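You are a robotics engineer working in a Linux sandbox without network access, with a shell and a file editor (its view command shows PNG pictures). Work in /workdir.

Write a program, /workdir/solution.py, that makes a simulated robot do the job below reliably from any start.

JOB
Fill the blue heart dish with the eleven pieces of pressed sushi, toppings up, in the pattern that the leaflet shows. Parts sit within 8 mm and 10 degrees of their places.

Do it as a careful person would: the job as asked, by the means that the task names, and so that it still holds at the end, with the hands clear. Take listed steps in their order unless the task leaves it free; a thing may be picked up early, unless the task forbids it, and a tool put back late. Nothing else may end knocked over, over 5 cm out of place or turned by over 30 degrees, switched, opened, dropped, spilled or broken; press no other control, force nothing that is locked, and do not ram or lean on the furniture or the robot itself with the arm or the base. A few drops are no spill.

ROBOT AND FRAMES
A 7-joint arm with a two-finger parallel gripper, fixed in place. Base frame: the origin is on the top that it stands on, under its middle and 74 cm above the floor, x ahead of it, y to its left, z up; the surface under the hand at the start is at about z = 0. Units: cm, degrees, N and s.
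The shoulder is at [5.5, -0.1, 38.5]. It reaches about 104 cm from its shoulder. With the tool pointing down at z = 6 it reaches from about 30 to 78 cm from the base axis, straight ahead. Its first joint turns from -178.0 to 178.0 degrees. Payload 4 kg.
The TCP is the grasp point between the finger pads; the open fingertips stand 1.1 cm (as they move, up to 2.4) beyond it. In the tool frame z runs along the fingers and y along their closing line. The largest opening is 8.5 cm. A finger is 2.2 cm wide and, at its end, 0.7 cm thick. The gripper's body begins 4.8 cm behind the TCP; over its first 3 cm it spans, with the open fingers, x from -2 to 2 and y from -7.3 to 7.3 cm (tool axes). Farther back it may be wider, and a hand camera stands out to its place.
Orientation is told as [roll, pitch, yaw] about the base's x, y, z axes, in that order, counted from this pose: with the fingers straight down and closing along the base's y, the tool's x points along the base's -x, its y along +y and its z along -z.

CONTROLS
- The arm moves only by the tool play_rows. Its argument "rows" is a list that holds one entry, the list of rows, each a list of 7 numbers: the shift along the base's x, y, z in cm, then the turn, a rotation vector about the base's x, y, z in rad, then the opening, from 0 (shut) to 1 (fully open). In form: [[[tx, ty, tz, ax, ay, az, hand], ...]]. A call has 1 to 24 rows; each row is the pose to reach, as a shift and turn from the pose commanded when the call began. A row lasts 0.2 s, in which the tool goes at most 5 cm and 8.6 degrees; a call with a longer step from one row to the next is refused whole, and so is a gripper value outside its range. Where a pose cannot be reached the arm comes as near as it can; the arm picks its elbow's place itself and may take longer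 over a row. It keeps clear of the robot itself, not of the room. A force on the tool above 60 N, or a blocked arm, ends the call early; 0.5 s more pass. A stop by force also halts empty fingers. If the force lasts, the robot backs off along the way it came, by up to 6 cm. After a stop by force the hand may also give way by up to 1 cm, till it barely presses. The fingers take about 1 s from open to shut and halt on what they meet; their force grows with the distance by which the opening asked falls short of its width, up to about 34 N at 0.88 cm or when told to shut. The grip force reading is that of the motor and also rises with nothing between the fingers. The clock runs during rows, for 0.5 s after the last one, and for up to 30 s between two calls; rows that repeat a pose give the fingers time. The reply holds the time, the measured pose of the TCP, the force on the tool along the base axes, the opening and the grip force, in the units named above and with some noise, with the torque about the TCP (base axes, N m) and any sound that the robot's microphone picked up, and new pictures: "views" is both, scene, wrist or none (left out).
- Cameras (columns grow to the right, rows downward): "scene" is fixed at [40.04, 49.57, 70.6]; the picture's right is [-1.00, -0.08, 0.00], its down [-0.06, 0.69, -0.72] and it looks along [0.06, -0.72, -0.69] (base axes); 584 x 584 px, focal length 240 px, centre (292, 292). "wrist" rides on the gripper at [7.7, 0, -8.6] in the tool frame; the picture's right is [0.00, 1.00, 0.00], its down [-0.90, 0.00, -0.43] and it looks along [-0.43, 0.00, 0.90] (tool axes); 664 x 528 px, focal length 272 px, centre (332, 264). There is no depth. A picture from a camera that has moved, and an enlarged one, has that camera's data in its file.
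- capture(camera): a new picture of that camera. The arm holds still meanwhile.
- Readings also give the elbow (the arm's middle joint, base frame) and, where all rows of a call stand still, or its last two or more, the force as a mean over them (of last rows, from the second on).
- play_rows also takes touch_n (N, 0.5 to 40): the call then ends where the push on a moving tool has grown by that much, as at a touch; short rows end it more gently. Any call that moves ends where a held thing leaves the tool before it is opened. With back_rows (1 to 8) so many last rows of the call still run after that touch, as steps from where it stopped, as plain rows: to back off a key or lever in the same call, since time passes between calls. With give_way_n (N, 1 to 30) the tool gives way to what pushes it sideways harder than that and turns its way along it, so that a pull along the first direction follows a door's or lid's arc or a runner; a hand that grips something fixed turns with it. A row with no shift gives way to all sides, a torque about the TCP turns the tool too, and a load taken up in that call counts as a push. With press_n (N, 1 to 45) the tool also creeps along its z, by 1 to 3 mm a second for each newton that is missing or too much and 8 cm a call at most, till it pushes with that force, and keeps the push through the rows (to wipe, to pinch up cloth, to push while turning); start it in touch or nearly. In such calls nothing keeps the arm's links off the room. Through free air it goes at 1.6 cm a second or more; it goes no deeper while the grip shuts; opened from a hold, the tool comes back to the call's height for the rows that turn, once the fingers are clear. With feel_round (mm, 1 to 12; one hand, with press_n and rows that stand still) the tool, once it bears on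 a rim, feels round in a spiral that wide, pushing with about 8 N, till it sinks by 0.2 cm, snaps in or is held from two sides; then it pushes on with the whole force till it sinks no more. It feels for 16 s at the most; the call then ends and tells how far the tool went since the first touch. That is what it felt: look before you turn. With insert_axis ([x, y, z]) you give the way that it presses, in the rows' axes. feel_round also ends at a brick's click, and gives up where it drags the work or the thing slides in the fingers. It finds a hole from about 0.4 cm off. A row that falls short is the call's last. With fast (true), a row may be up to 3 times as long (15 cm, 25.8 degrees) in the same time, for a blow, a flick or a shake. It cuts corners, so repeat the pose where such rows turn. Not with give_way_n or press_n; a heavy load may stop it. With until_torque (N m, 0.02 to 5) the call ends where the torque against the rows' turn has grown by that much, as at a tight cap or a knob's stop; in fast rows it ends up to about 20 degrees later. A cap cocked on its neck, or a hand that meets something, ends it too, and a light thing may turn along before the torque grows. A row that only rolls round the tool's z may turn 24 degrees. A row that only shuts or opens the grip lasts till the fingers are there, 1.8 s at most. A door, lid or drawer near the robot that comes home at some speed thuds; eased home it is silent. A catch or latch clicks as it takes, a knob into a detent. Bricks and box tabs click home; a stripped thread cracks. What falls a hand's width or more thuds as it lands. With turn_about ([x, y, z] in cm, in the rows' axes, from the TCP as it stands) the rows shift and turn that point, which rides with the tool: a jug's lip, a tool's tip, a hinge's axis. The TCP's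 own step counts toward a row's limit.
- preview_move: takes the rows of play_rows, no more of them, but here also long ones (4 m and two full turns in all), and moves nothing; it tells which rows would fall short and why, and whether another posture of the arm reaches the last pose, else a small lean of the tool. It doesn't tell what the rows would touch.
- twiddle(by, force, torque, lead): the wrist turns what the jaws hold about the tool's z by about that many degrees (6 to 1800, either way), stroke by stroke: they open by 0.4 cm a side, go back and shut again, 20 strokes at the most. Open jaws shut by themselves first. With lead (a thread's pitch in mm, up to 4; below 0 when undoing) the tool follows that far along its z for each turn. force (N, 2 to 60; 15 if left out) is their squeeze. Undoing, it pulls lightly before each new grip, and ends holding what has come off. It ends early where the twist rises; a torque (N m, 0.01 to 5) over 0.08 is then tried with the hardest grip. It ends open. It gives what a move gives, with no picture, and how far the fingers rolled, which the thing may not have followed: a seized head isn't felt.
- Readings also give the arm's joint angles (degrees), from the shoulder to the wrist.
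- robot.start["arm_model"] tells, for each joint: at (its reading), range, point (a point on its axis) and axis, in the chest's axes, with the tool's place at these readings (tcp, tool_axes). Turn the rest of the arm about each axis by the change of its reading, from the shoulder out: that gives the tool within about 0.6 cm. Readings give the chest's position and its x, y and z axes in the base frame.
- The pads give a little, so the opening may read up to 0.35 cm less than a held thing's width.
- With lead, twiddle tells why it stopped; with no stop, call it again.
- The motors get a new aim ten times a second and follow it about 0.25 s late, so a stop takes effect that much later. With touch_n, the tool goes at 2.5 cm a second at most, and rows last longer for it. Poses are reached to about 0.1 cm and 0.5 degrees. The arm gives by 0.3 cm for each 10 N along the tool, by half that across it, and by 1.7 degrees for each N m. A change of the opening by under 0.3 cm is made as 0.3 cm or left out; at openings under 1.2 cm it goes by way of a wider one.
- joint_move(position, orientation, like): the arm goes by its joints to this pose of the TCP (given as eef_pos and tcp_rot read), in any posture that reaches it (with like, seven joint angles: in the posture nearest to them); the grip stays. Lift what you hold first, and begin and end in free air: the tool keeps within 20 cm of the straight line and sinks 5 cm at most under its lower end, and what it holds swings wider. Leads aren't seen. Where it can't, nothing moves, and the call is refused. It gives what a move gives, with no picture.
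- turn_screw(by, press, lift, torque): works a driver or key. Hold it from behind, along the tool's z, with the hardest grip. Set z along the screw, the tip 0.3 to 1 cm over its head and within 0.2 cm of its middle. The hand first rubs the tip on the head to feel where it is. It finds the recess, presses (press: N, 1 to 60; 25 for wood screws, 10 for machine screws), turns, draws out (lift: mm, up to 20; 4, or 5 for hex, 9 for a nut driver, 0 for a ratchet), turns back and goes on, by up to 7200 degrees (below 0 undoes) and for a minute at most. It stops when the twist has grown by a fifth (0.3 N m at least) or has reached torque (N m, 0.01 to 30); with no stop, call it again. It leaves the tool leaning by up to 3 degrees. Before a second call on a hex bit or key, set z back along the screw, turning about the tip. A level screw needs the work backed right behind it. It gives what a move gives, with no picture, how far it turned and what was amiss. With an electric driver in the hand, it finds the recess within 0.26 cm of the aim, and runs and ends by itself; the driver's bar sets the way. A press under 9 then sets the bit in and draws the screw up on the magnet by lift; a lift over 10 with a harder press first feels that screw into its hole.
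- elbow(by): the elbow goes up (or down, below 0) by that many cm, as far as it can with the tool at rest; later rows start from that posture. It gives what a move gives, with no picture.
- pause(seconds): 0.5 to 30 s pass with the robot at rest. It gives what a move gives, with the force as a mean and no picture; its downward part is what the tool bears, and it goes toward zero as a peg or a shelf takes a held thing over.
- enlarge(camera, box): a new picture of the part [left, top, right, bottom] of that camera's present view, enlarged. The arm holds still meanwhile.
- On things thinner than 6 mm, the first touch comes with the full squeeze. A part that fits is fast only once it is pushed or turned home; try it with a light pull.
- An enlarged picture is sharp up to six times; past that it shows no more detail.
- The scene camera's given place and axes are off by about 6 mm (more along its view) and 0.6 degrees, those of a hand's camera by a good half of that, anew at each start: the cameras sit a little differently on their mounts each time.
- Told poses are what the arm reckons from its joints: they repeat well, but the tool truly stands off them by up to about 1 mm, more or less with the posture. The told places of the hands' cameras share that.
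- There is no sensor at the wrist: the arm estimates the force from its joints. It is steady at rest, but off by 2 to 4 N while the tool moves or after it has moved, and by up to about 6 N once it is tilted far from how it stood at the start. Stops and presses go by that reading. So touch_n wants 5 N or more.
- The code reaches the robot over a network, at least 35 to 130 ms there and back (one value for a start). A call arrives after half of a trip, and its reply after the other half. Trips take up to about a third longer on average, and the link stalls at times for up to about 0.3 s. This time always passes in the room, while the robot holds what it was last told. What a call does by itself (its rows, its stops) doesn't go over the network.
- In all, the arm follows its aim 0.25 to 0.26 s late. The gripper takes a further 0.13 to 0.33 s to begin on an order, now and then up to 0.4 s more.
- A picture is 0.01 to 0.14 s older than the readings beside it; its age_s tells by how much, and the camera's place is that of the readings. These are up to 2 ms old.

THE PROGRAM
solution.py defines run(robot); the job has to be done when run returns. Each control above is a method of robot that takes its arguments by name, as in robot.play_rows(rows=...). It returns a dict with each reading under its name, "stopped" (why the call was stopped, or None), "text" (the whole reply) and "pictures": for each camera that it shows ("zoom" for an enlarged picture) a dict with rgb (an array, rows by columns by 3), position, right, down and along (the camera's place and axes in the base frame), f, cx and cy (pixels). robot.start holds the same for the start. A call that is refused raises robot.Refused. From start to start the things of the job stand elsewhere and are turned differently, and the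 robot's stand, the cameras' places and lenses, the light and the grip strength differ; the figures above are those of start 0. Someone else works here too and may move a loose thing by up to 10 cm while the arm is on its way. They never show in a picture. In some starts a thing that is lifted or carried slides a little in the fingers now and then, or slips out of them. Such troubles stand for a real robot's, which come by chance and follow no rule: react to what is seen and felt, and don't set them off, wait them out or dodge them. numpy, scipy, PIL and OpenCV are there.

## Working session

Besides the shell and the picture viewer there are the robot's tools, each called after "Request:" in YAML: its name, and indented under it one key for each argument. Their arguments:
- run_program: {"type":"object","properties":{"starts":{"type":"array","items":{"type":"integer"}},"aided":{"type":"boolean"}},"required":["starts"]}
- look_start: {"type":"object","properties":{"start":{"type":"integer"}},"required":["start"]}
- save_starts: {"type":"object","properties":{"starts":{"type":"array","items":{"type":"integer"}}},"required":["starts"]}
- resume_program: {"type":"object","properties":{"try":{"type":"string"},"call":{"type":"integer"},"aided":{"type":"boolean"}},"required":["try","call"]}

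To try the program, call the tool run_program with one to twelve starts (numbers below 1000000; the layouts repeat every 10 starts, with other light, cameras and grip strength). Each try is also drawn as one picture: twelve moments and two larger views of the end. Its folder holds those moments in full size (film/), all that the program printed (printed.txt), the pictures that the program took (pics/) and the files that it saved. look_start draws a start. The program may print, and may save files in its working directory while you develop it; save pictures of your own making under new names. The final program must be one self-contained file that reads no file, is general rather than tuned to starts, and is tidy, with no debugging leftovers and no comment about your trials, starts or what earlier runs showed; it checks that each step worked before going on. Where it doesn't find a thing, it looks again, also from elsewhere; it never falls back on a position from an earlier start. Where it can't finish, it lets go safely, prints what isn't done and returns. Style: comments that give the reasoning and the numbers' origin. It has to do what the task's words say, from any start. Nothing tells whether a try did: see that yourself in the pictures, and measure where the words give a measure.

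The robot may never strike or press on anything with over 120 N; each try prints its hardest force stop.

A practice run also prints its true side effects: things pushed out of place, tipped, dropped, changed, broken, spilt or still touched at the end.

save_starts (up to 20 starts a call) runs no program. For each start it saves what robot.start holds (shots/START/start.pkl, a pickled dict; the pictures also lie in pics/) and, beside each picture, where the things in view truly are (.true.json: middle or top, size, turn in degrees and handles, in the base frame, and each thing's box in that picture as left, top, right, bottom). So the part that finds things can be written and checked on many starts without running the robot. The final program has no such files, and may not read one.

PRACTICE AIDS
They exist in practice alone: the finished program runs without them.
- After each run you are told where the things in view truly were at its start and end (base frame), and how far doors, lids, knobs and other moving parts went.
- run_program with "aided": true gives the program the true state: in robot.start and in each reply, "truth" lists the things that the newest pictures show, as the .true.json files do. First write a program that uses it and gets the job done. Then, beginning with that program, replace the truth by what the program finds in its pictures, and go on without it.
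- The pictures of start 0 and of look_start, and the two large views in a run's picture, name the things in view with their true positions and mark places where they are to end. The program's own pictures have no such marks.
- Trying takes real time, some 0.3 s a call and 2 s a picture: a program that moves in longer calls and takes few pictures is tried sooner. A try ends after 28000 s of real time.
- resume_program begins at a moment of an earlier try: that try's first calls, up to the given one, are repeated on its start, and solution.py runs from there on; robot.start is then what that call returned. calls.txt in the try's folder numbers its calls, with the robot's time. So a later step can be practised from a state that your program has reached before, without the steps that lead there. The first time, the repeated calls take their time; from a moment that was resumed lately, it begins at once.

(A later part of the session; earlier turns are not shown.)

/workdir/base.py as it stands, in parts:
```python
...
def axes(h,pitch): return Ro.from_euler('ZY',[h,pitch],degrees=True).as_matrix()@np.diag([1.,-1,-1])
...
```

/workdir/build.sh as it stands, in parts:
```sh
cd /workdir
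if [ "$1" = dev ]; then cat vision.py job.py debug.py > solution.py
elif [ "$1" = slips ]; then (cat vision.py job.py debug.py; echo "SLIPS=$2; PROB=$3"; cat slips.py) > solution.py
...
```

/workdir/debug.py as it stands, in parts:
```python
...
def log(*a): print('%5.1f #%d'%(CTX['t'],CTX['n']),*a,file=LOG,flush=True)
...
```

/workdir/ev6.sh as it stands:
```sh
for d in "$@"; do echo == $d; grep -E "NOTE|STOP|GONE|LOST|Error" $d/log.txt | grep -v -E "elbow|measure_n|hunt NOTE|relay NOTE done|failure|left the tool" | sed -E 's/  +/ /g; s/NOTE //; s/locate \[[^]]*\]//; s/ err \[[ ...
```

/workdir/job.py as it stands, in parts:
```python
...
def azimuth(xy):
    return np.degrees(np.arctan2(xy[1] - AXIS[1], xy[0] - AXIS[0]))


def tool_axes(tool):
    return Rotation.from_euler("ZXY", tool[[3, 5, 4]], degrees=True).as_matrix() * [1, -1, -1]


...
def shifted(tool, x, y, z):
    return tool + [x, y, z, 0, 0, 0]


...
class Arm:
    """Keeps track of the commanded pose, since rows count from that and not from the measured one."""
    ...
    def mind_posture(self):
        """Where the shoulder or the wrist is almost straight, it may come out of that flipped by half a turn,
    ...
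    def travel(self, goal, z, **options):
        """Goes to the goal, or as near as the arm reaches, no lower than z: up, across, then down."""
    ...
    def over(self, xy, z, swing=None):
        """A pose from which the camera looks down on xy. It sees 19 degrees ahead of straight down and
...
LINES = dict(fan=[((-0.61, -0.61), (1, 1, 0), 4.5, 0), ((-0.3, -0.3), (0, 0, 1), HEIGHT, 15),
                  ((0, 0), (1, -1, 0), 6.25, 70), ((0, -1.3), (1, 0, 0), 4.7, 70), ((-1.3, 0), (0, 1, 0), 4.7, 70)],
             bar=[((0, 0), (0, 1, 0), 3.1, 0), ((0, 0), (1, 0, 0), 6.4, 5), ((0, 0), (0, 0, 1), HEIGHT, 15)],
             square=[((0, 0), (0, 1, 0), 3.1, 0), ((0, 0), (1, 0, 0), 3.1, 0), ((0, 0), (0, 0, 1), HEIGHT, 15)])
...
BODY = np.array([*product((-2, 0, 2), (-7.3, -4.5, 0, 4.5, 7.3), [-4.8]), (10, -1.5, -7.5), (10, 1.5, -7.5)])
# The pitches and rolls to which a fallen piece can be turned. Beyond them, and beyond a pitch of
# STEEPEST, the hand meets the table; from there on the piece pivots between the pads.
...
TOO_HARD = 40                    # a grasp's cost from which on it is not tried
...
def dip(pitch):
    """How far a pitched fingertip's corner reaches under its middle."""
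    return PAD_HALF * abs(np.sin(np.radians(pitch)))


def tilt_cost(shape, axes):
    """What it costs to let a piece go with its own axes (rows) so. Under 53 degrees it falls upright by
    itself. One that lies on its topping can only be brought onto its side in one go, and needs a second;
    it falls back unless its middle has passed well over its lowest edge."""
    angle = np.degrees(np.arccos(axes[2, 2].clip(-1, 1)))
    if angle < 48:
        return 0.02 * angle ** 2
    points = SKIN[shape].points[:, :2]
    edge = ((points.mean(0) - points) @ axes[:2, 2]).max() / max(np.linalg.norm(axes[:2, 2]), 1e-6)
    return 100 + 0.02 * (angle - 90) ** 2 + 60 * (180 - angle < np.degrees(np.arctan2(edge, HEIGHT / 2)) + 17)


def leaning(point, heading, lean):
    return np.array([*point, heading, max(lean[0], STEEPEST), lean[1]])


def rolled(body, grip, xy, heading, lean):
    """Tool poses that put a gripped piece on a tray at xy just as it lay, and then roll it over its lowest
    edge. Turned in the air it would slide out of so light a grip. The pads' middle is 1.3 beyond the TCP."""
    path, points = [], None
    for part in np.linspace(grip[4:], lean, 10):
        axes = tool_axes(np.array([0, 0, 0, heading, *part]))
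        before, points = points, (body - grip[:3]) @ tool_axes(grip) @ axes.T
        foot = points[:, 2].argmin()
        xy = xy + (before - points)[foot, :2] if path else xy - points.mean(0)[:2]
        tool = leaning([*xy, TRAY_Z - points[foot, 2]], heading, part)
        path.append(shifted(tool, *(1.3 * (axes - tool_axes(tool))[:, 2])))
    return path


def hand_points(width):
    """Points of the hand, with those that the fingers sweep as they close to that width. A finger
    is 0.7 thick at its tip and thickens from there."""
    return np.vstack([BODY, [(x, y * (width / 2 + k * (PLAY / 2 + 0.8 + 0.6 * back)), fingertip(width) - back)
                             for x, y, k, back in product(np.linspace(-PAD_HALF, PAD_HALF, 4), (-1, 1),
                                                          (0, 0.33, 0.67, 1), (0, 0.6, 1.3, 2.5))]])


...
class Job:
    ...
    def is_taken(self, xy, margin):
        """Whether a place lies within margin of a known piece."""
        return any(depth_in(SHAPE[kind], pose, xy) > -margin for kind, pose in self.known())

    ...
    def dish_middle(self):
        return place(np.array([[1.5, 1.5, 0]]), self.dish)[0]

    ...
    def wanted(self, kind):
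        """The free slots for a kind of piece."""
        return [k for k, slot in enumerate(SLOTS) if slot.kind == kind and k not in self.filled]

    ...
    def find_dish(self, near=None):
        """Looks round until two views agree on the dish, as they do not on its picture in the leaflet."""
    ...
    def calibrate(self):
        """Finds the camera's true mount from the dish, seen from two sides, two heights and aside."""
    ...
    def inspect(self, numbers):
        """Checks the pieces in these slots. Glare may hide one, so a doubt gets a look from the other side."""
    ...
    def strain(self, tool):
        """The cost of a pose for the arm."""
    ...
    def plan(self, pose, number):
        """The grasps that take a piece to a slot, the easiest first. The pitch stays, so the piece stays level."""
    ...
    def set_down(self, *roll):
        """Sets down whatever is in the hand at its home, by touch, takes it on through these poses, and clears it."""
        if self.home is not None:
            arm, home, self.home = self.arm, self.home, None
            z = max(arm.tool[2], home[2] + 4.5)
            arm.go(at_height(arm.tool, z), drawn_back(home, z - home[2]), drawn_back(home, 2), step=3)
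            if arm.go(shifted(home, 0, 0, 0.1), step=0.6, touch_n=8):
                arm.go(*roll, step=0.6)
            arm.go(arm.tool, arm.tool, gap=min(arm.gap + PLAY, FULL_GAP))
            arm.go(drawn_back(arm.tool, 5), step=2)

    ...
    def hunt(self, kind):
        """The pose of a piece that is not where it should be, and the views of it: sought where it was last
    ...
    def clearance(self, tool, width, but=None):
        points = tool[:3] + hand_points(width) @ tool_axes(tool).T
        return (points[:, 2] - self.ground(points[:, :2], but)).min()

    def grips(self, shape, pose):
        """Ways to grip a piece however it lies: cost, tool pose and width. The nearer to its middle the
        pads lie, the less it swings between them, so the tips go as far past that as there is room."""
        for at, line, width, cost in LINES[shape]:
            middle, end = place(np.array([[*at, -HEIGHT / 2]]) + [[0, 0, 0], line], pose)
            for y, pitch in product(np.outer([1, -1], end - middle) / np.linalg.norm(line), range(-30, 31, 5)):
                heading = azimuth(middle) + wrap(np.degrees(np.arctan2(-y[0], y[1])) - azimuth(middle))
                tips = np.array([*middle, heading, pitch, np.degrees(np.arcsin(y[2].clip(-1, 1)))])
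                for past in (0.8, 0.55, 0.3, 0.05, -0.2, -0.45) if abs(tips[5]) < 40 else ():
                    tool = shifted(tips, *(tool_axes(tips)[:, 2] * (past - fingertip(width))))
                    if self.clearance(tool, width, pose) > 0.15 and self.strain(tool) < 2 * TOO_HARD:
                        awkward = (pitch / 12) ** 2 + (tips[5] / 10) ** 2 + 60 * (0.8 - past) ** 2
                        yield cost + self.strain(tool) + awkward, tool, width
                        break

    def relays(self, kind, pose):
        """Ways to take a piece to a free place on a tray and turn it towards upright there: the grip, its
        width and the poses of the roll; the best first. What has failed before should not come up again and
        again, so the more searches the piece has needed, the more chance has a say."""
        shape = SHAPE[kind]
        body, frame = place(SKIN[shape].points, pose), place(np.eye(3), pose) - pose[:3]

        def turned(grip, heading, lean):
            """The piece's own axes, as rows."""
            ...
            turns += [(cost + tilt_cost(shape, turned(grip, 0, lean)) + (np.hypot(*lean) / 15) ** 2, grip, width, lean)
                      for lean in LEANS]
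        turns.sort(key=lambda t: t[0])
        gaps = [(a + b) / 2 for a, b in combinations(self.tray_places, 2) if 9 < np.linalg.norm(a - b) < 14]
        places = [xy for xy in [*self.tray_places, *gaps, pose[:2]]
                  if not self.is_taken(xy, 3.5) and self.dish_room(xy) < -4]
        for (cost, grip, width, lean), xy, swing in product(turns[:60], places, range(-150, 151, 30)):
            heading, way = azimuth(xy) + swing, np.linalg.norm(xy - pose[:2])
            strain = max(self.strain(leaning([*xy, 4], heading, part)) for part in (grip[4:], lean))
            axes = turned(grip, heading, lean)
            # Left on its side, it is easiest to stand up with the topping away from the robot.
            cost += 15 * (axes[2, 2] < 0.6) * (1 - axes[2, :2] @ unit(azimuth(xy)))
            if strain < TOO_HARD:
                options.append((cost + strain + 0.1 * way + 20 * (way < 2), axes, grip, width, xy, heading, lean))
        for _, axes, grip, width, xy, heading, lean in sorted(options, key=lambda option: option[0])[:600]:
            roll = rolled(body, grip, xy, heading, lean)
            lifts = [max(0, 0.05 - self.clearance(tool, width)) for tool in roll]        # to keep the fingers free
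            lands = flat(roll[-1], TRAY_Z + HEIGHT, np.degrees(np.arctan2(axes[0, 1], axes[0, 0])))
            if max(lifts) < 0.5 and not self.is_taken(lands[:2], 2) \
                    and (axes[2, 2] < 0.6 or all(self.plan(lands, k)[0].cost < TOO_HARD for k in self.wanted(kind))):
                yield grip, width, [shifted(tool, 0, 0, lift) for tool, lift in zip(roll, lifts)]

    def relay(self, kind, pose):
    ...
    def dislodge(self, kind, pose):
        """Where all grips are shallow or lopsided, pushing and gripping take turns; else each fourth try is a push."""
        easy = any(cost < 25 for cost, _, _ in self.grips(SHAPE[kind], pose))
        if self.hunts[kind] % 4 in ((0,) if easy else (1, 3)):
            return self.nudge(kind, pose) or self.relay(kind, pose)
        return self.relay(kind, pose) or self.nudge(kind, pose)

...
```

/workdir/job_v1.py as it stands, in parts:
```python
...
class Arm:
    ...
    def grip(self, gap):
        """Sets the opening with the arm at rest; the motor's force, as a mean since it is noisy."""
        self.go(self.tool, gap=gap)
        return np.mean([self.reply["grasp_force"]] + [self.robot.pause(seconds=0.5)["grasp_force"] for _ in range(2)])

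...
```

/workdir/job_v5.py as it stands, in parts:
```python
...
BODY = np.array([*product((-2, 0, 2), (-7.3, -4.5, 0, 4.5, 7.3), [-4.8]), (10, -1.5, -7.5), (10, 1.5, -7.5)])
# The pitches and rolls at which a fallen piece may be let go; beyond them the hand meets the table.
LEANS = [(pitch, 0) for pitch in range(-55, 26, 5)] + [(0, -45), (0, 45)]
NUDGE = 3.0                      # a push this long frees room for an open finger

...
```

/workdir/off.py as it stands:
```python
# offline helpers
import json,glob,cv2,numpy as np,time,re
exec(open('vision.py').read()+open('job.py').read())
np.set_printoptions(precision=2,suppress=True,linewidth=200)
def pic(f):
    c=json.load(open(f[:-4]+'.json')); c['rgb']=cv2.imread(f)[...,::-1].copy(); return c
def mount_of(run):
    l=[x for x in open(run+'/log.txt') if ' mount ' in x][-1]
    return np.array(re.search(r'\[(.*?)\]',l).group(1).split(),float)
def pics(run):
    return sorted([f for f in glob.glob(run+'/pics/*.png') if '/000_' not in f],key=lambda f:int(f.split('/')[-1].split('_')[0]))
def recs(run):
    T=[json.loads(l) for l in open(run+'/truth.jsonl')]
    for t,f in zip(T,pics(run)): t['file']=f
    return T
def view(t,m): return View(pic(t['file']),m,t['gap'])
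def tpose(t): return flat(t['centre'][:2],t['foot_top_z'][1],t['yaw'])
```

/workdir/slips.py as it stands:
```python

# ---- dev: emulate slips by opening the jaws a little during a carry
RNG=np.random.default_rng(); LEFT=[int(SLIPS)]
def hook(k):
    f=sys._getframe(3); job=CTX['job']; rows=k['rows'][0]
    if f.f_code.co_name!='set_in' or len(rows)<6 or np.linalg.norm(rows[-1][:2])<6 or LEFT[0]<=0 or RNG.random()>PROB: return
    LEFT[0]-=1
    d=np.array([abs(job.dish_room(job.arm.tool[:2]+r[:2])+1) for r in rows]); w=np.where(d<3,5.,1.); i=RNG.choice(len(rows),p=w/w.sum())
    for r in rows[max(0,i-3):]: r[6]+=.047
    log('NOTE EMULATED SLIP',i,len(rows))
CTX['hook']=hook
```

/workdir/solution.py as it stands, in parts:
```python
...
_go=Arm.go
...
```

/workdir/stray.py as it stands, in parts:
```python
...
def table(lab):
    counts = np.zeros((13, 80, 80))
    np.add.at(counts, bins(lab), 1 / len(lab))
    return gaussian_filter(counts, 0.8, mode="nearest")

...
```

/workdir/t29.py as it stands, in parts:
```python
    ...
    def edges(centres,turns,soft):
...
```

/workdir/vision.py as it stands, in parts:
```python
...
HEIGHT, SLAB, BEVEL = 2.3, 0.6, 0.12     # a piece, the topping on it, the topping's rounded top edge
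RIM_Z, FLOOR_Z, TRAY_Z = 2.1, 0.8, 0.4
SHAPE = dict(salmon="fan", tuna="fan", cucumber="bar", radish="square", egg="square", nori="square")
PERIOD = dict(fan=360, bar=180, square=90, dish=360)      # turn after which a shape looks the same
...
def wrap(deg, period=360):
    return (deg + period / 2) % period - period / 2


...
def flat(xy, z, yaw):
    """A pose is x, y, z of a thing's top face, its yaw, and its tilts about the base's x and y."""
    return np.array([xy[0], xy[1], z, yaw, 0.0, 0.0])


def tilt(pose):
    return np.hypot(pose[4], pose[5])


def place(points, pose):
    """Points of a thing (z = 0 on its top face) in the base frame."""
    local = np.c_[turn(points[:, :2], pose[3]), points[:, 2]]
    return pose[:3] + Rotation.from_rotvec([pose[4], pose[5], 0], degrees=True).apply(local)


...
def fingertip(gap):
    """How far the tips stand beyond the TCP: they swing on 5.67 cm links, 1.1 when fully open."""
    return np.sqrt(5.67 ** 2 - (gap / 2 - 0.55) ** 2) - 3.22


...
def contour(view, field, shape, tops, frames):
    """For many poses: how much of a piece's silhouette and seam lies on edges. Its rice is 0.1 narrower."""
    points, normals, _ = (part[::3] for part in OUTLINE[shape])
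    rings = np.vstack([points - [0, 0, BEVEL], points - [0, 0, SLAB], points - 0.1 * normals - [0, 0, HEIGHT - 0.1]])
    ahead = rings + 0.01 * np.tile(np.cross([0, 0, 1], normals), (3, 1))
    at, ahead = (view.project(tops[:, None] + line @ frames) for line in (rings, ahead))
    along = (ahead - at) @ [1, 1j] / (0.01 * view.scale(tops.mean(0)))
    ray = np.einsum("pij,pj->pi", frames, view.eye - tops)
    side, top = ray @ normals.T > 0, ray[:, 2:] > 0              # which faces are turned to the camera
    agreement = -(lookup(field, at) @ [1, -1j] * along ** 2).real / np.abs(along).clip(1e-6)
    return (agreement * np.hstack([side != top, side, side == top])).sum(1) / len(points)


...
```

```bash
cd /workdir; bash ev6.sh runs/043*
```

```text
== runs/043_start131
#28 TUMBLE salmon 90
#35 relay pick True [57.7 6.1 3.0 9.3 25. 0. ] gap 4.4 -> 4.4 0.4 N
#37 set_down [61.5 9.3 3.0 9.1 25. 0. ]
#41 rolled True [ 55.8 8.4 4.6 9.2 -50. 0. ] salmon tilt 0 foot 0.4
#65  merit 0.8 tilt 4 salmon [58.7, 8.1, 1.6] tilt 0
#65 TUMBLE salmon 180
#80 relay pick True [59.2 9.0 3.1 13.8 25. 0. ] gap 4.4 -> 4.4 1.2 N
#82 set_down [61.5 9.3 3.0 9.1 25. 0. ]
#86 rolled True [ 55. 8.2 4.6 9.2 -50. 0. ] salmon tilt 0 foot 0.4
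#111  merit 0.8 tilt 4 salmon [58.5, 8.0, 1.6] tilt 0
#151 TUMBLE salmon 90
#172 relay pick True [ 12.0 -19.3 2.9 -94.7 15. 0. ] gap 4.4 -> 4.1 16.5 N
#175 set_down [61.3 8.5 2.8 9.1 15. 0. ]
#179 rolled True [ 56.1 7.7 4.4 9.2 -50. 0. ] salmon tilt 53 foot 0.2
#203  merit 0.8 tilt 8 salmon [59.1, 8.6, 1.6] tilt 0
#203 TUMBLE salmon 180
#214 relay pick True [ 58.2 7.7 3.0 173. 30. 0. ] gap 4.4 -> 4.4 0.8 N
#216 set_down [57.8 5.9 2.9 35.7 30. 0. ]
#220 rolled True [ 52.1 1.8 4.6 35.8 -50. 0. ] salmon tilt 0 foot 0.4
#239  merit -0.2 tilt 100 salmon [55.7, 3.6, 1.6] tilt 0
#249  merit 0.8 tilt 2 salmon [55.7, 3.6, 1.6] tilt 0
#280 TUMBLE tuna 90
#302 relay pick True [ 19.2 -33.3 3.0 6.0 10. 0. ] gap 4.4 -> 4.4 1.4 N
#304 set_down [ 18.9 -27.6 2.9 85.4 10. 0. ]
#308 rolled True [ 18.5 -32.7 4.4 85.4 -50. 0. ] tuna s tilt 10 foot 0.3
#327  merit 0.8 tilt 4 tuna s [19.5, -31.4, 1.6] tilt 0
#327 TUMBLE tuna 180
#337 relay pick True [ 18.5 -32.0 3.0 -100. 30. 0. ] gap 4.4 -> 4.0 16.1 N
#341 set_down [58.1 5.3 2.9 35.7 30. 0. ]
#345 rolled True [ 52.4 1.2 4.6 35.8 -50. 0. ] tuna s tilt 90 foot 0.2
#365  merit 0.3 tilt 90 tuna s [54.3, 2.2, 2.8] tilt 90
#372 relay pick True [ 54.5 2.0 4.3 -49.4 0. 0. ] gap 2.2 -> 2.2 0.8 N
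#374 set_down [60.8 8.7 4.1 99.1 0. 0. ]
#378 rolled True [ 58. 8.3 3.9 99.2 0. -45. ] tuna s tilt 46 foot 0.5
#396  merit 0.8 tilt 7 tuna s [56.8, 7.8, 1.6] tilt 0
== runs/043_start136
#32 TUMBLE salmon 90
#39 relay pick True [57.4 5.3 3.0 8.0 25. 0. ] gap 4.4 -> 4.4 0.3 N
#41 set_down [61.3 8.3 3.0 8.2 25. 0. ]
#45 rolled True [ 55.6 7.5 4.6 8.3 -50. 0. ] salmon tilt 0 foot 0.4
#69  merit 0.8 tilt 4 salmon [59.2, 7.2, 1.6] tilt 0
#69 TUMBLE salmon 180
#83 relay pick True [59.8 8.1 3.0 3.4 25. 0. ] gap 4.4 -> 4.4 0.5 N
#85 set_down [57.2 5.0 3.0 34.8 25. 0. ]
#89 rolled True [ 51.8 1.2 4.6 34.9 -50. 0. ] salmon tilt 56 foot 0.3
#107  merit 0.8 tilt 3 salmon [55.2, 3.3, 1.6] tilt 0
#139 TUMBLE salmon 90
#159 relay pick True [ 13.9 -16.5 3.0 -102.1 25. 0. ] gap 4.4 -> 4.4 0.6 N
#161 set_down [61.3 7.6 2.9 8.2 25. 0. ]
#165 rolled True [ 55.9 6.9 4.5 8.3 -50. 0. ] salmon tilt 22 foot 0.3
#190  merit 0.8 tilt 0 salmon [57.5, 7.9, 1.6] tilt 0
#190 TUMBLE salmon 180
#205 relay pick True [58.3 7.2 3.2 13.0 25. 0. ] gap 4.4 -> 4.4 0.6 N
#207 set_down [61.5 7.7 3.2 8.2 25. 0. ]
#211 rolled True [ 54.5 6.7 4.6 8.3 -50. 0. ] salmon tilt 0 foot 0.4
#235  merit 0.8 tilt 6 salmon [58.8, 8.0, 1.6] tilt 0
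#267 TUMBLE tuna 90
#312 relay pick True [53.0 23.3 3.0 92.6 20. 0. ] gap 4.4 -> 4.4 1.2 N
#314 set_down [61.2 8.4 3.0 8.3 20. 0. ]
#318 rolled True [ 55.6 7.6 4.6 8.3 -50. 0. ] tuna s tilt 51 foot 0.2
#344  merit 0.8 tilt 3 tuna s [59.0, 7.4, 1.6] tilt 0
#344 TUMBLE tuna 180
#367 relay pick True [ 57.5 7.7 3.3 -154.7 30. 0. ] gap 4.4 -> 4.4 0.5 N
#370 set_down [59.1 11.3 3.4 41.8 30. 0. ]
#374 rolled True [ 53.3 6.2 5. 41.8 -50. 0. ] tuna s tilt 0 foot 0.4
#393  merit 0.8 tilt 1 tuna s [56.5, 10.1, 1.6] tilt 0
#400 nudge tuna True [array([56.8, 6.7 ])] [56.8 11.1 12. 90. 0. 0. ]
#415  merit 0.8 tilt 2 tuna s [56.5, 8.0, 1.6] tilt 0
```

```bash
cd /workdir && python3 - <<'E'
s=open('job.py').read()
def rep(a,b):
    global s
    assert s.count(a)==1,(s.count(a),a); s=s.replace(a,b)
a=s.index("# The pitches and rolls to which"); b=s.index("NUDGE =")
s=s[:a]+'''# The pitches and rolls at which a fallen piece may be let go; beyond them the hand meets the table.
LEANS = [(pitch, 0) for pitch in range(-55, 26, 5)] + [(0, -45), (0, 45)]
'''+s[b:]
rep("HEIGHT / 2)) + 17)","HEIGHT / 2)) + 9)")
a=s.index("def leaning("); b=s.index("def hand_points")
s=s[:a]+'''def rolled(body, grip, xy, heading, lean):
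    """Tool poses that bring a gripped piece over a tray at xy just as it lay, and then turn it there. It
    stays 0.5 clear, since the least touch would twist it out of so light a grip."""
    for part in np.linspace(grip[4:], lean, 6):
        tool = np.array([0, 0, 0, heading, *part])
        points = (body - grip[:3]) @ tool_axes(grip) @ tool_axes(tool).T
        yield shifted(tool, *(xy - points.mean(0)[:2]), TRAY_Z + 0.5 - points[:, 2].min())


'''+s[b:]
rep("self.strain(leaning([*xy, 4], heading, part))","self.strain(np.array([*xy, 4, heading, *part]))")
rep('''            roll = rolled(body, grip, xy, heading, lean)
            lifts = [max(0, 0.05 - self.clearance(tool, width)) for tool in roll]        # to keep the fingers free
            lands = flat(roll[-1], TRAY_Z + HEIGHT, np.degrees(np.arctan2(axes[0, 1], axes[0, 0])))
            if max(lifts) < 0.5 and not self.is_taken(lands[:2], 2) \\
                    and (axes[2, 2] < 0.6 or all(self.plan(lands, k)[0].cost < TOO_HARD for k in self.wanted(kind))):
                yield grip, width, [shifted(tool, 0, 0, lift) for tool, lift in zip(roll, lifts)]
''','''            roll = list(rolled(body, grip, xy, heading, lean))
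            lands = flat(xy, TRAY_Z + HEIGHT, np.degrees(np.arctan2(axes[0, 1], axes[0, 0])))
            if all(self.clearance(tool, width) > 0 for tool in roll) \\
                    and (axes[2, 2] < 0.6 or all(self.plan(lands, k)[0].cost < TOO_HARD for k in self.wanted(kind))):
                yield grip, width, roll
''')
rep("arm.go(*roll, step=0.6)","arm.go(*roll, step=2)")
a=s.index("    def grips(self"); b=s.index("    def relays(")
s=s[:a]+'''    def grips(self, shape, pose):
        """Ways to grip a piece however it lies: cost, tool pose and width. The nearer to its middle the
        pads lie, the less it swings between them, so the tips go as far past that as there is room. But
        a topping that lies underneath would give them a mere corner to hold: they stay above it, on the rice."""
        by_rice = tilt(pose) > 170
        for at, line, width, cost in LINES[shape]:
            middle, end = place(np.array([[*at, -HEIGHT / 2]]) + [[0, 0, 0], line], pose)
            width -= 2 * OVERHANG * by_rice
            for y, pitch in product(np.outer([1, -1], end - middle) / np.linalg.norm(line), range(-30, 31, 5)):
                heading = azimuth(middle) + wrap(np.degrees(np.arctan2(-y[0], y[1])) - azimuth(middle))
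                tips = np.array([*middle, heading, pitch, np.degrees(np.arcsin(y[2].clip(-1, 1)))])
                deepest = HEIGHT / 2 - SLAB - dip(pitch) if by_rice else 0.8
                for past in np.arange(deepest, -0.46, -0.25) if abs(tips[5]) < 40 else ():
                    tool = shifted(tips, *(tool_axes(tips)[:, 2] * (past - fingertip(width))))
                    if self.clearance(tool, width, pose) > 0.15 and self.strain(tool) < 2 * TOO_HARD:
                        awkward = (pitch / 12) ** 2 + (tips[5] / 10) ** 2 + 60 * (deepest - past) ** 2
                        yield cost + self.strain(tool) + awkward, tool, width
                        break

'''+s[b:]
open('job.py','w').write(s)
s=open('vision.py').read()
rep('''RIM_Z, FLOOR_Z, TRAY_Z = 2.1, 0.8, 0.4
''','''OVERHANG = 0.1                           # by how much the topping stands proud of the rice all round
RIM_Z, FLOOR_Z, TRAY_Z = 2.1, 0.8, 0.4
''')
rep('''lies on edges. Its rice is 0.1 narrower."""''','''lies on edges."""''')
rep('''    rings = np.vstack([points - [0, 0, BEVEL], points - [0, 0, SLAB], points - 0.1 * normals - [0, 0, HEIGHT - 0.1]])
''','''    foot = points - OVERHANG * normals - [0, 0, HEIGHT - BEVEL]
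    rings = np.vstack([points - [0, 0, BEVEL], points - [0, 0, SLAB], foot])
''')
open('vision.py','w').write(s)
open('flip2.py','w').write('''

# ---- dev: resume with an upside-down salmon fan; flip it, turn it back, repeat
_tc=tilt_cost; _go=Arm.go; _feels=Arm.feels
def feels(s):
    f=[s.robot.pause(seconds=.5) for _ in range(4)]; log('NOTE feel gap %.2f'%s.gap,'%.2f N'%np.mean([r['grasp_force'] for r in f]),f[-1]['finger_gap']); return _feels(s)
Arm.feels=feels
def go(s,*g,**k):
    r=_go(s,*g,**k)
    if sys._getframe(1).f_code.co_name=='set_down' and len(g)==5:
        s.robot.capture(camera='wrist'); T=[t for t in CTX['truth'] if t['name'].split()[0] in SHAPE]
        t=min(T,key=lambda t:np.linalg.norm(np.array(t['centre'][:2])-s.tool[:2])); log('NOTE rolled',r,s.tool.round(1),t['name'][:6],'tilt',t['tilt'],'foot',t['foot_top_z'][0])
    return r
Arm.go=go
def work(s):
    global tilt_cost
    s.find_dish(); s.calibrate(); s.leaflet=(np.array([-0.6,0.63,0.49]),-39.2)
    P=dict(salmon=[(57.3,5.2,0),(13.6,-16.1,0)],tuna=[(19,-34.3,-129),(53.8,23.8,-41)],cucumber=[(51.9,11.9,-132),(8.1,-25.2,-43)],radish=[(64.6,12.7,-128),(25.6,-26.3,-135)],egg=[(46,16.9,-146),(19.2,-21.7,-117)],nori=[(59.4,18.5,-133)])
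    for k,v in P.items():
        s.tray_places+=[np.array(p[:2]) for p in v]
        if k!='salmon': s.loose[k]=[flat(p,2.7,p[2]) for p in v]
    s.inspect([0]); s.trail['salmon']=[np.array([15.2,-17.7])]
    for _ in range(11):
        pose=s.hunt('salmon')[0]; s.hunts['salmon']=1
        if tilt(pose)<20: return
        tilt_cost=_tc if tilt(pose)>110 else lambda sh,ax:0.05*(np.degrees(np.arccos(ax[2,2].clip(-1,1)))-180)**2
        s.strays=[('salmon',pose)]; s.dislodge('salmon',pose); s.strays=[]; s.arm.travel(s.arm.over(s.dish_middle()[:2],16),12); s.arm.mind_posture()
Job.work=work
''')
E
awk 'length>120{print FILENAME": "FNR}' job.py vision.py;  python3 t31.py | grep -v "^go\|^travel" | tail -7; cat vision.py job.py debug.py flip2.py > solution.py; sed -n 224,230p runs/040_start131/calls.txt
```

```text
cucumber sushi bar [8.4, -24.4, 1.6] -50.0 0
radish sushi square [25.7, -27.7, 1.6] -143.0 0
egg sushi square [19.7, -22.3, 1.6] -125.0 0
nori sushi square [59.5, 17.6, 1.6] -134.0 0
True 1.5301284790039062 [array([ 22.8 , -22.34])]
True 1.962906837463379 [ 22.8  -22.34]
PICK [ 19.43 -30.9    3.56 -74.34  25.    -0.  ]
224 387.1 s play_rows
225 388.6 s play_rows
226 390.4 s play_rows
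227 392.7 s play_rows
228 392.7 s enlarge
229 396.3 s play_rows
230 396.4 s enlarge
Traceback (most recent call last):
  File "/workdir/t31.py", line 25, in <module>
    pose=np.array(pose); j.strays=[('tuna',pose)]; j.hunts['tuna']=1; t=time.time(); print(j.dislodge('tuna',pose),time.time()-t, j.trail['tuna'][0])
                                                                                           ~~~~~~~~~~^^^^^^^^^^^^^
  File "<string>", line 1378, in dislodge
  File "<string>", line 1333, in relay
  File "/workdir/t31.py", line 23, in <lambda>
    j.pick=lambda g,*a:(print('PICK',g),setattr(j.arm,'tool',g),True)[2]; j.set_down=lambda *r:r and print("HOME",j.home,"\n",np.array(r)[[2,5,8]])
                                                                                                                              ~~~~~~~~~~~^^^^^^^^^
IndexError: index 5 is out of bounds for axis 0 with size 5
```

```bash
cd /workdir && ls && cat build.sh && wc -l vision.py job.py && cat flip2.py && cat ev6.sh
```

```text
aided.py
an.py
armlib.py
base.py
build.sh
cases.pkl
cols.pkl
data.py
debug.py
devlib.py
draw.py
drops.py
ev.sh
ev1.py
ev2.py
ev2.sh
ev3.py
ev4.py
ev5.py
ev6.sh
exp.py
exp2.py
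flip.py
flip2.py
geo1.py
job.py
job_v1.py
job_v2.py
job_v3.py
job_v4.py
job_v5.py
m.png
m0.png
m1.png
mkcases.py
mont.py
mounts.pkl
off.py
pics
res136.py
runs
shots
slips.py
solution.py
st.py
start0
stray.py
sumlog.sh
t1.py
t10.py
t11.py
t12.py
t13.py
t14.py
t14b.py
t15.py
t16.py
t17.py
t18.py
t18b.py
t19.py
t2.py
t20.py
t21.py
t22.py
t23.py
t24.py
t25.py
t26.py
t27.py
t28.py
t29.py
t3.py
t30.py
t31.py
t4.py
t5.py
t6.py
t7.py
t8.py
t9.py
tall.py
tumble.py
vision.py
vision_v1.py
vision_v3.py
x.npy
cd /workdir
if [ "$1" = dev ]; then cat vision.py job.py debug.py > solution.py
elif [ "$1" = slips ]; then (cat vision.py job.py debug.py; echo "SLIPS=$2; PROB=$3"; cat slips.py) > solution.py
elif [ "$1" = tumble ]; then (cat vision.py job.py debug.py; echo "PLAN=$2"; cat tumble.py) > solution.py
else cat vision.py job.py | grep -v 'self\.dbg' > solution.py; fi
python3 -c "import ast;ast.parse(open('solution.py').read())"
  508 vision.py
  917 job.py
 1425 total


# ---- dev: resume with an upside-down salmon fan; flip it, turn it back, repeat
_tc=tilt_cost; _go=Arm.go; _feels=Arm.feels
def feels(s):
    f=[s.robot.pause(seconds=.5) for _ in range(4)]; log('NOTE feel gap %.2f'%s.gap,'%.2f N'%np.mean([r['grasp_force'] for r in f]),f[-1]['finger_gap']); return _feels(s)
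Arm.feels=feels
def go(s,*g,**k):
    r=_go(s,*g,**k)
    if sys._getframe(1).f_code.co_name=='set_down' and len(g)==5:
        s.robot.capture(camera='wrist'); T=[t for t in CTX['truth'] if t['name'].split()[0] in SHAPE]
        t=min(T,key=lambda t:np.linalg.norm(np.array(t['centre'][:2])-s.tool[:2])); log('NOTE rolled',r,s.tool.round(1),t['name'][:6],'tilt',t['tilt'],'foot',t['foot_top_z'][0])
    return r
Arm.go=go
def work(s):
    global tilt_cost
    s.find_dish(); s.calibrate(); s.leaflet=(np.array([-0.6,0.63,0.49]),-39.2)
    P=dict(salmon=[(57.3,5.2,0),(13.6,-16.1,0)],tuna=[(19,-34.3,-129),(53.8,23.8,-41)],cucumber=[(51.9,11.9,-132),(8.1,-25.2,-43)],radish=[(64.6,12.7,-128),(25.6,-26.3,-135)],egg=[(46,16.9,-146),(19.2,-21.7,-117)],nori=[(59.4,18.5,-133)])
    for k,v in P.items():
        s.tray_places+=[np.array(p[:2]) for p in v]
        if k!='salmon': s.loose[k]=[flat(p,2.7,p[2]) for p in v]
    s.inspect([0]); s.trail['salmon']=[np.array([15.2,-17.7])]
    for _ in range(11):
        pose=s.hunt('salmon')[0]; s.hunts['salmon']=1
        if tilt(pose)<20: return
        tilt_cost=_tc if tilt(pose)>110 else lambda sh,ax:0.05*(np.degrees(np.arccos(ax[2,2].clip(-1,1)))-180)**2
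        s.strays=[('salmon',pose)]; s.dislodge('salmon',pose); s.strays=[]; s.arm.travel(s.arm.over(s.dish_middle()[:2],16),12); s.arm.mind_posture()
Job.work=work
for d in "$@"; do echo == $d; grep -E "NOTE|STOP|GONE|LOST|Error" $d/log.txt | grep -v -E "elbow|measure_n|hunt NOTE|relay NOTE done|failure|left the tool" | sed -E 's/  +/ /g; s/NOTE //; s/locate \[[^]]*\]//; s/ err \[[^]]*\]//; s/stopped in row//; s/; the commanded.*//; s/^ ?[0-9.]+ //; s/([0-9]\.[0-9])[0-9]/\1/g' | cut -c1-100; done
```

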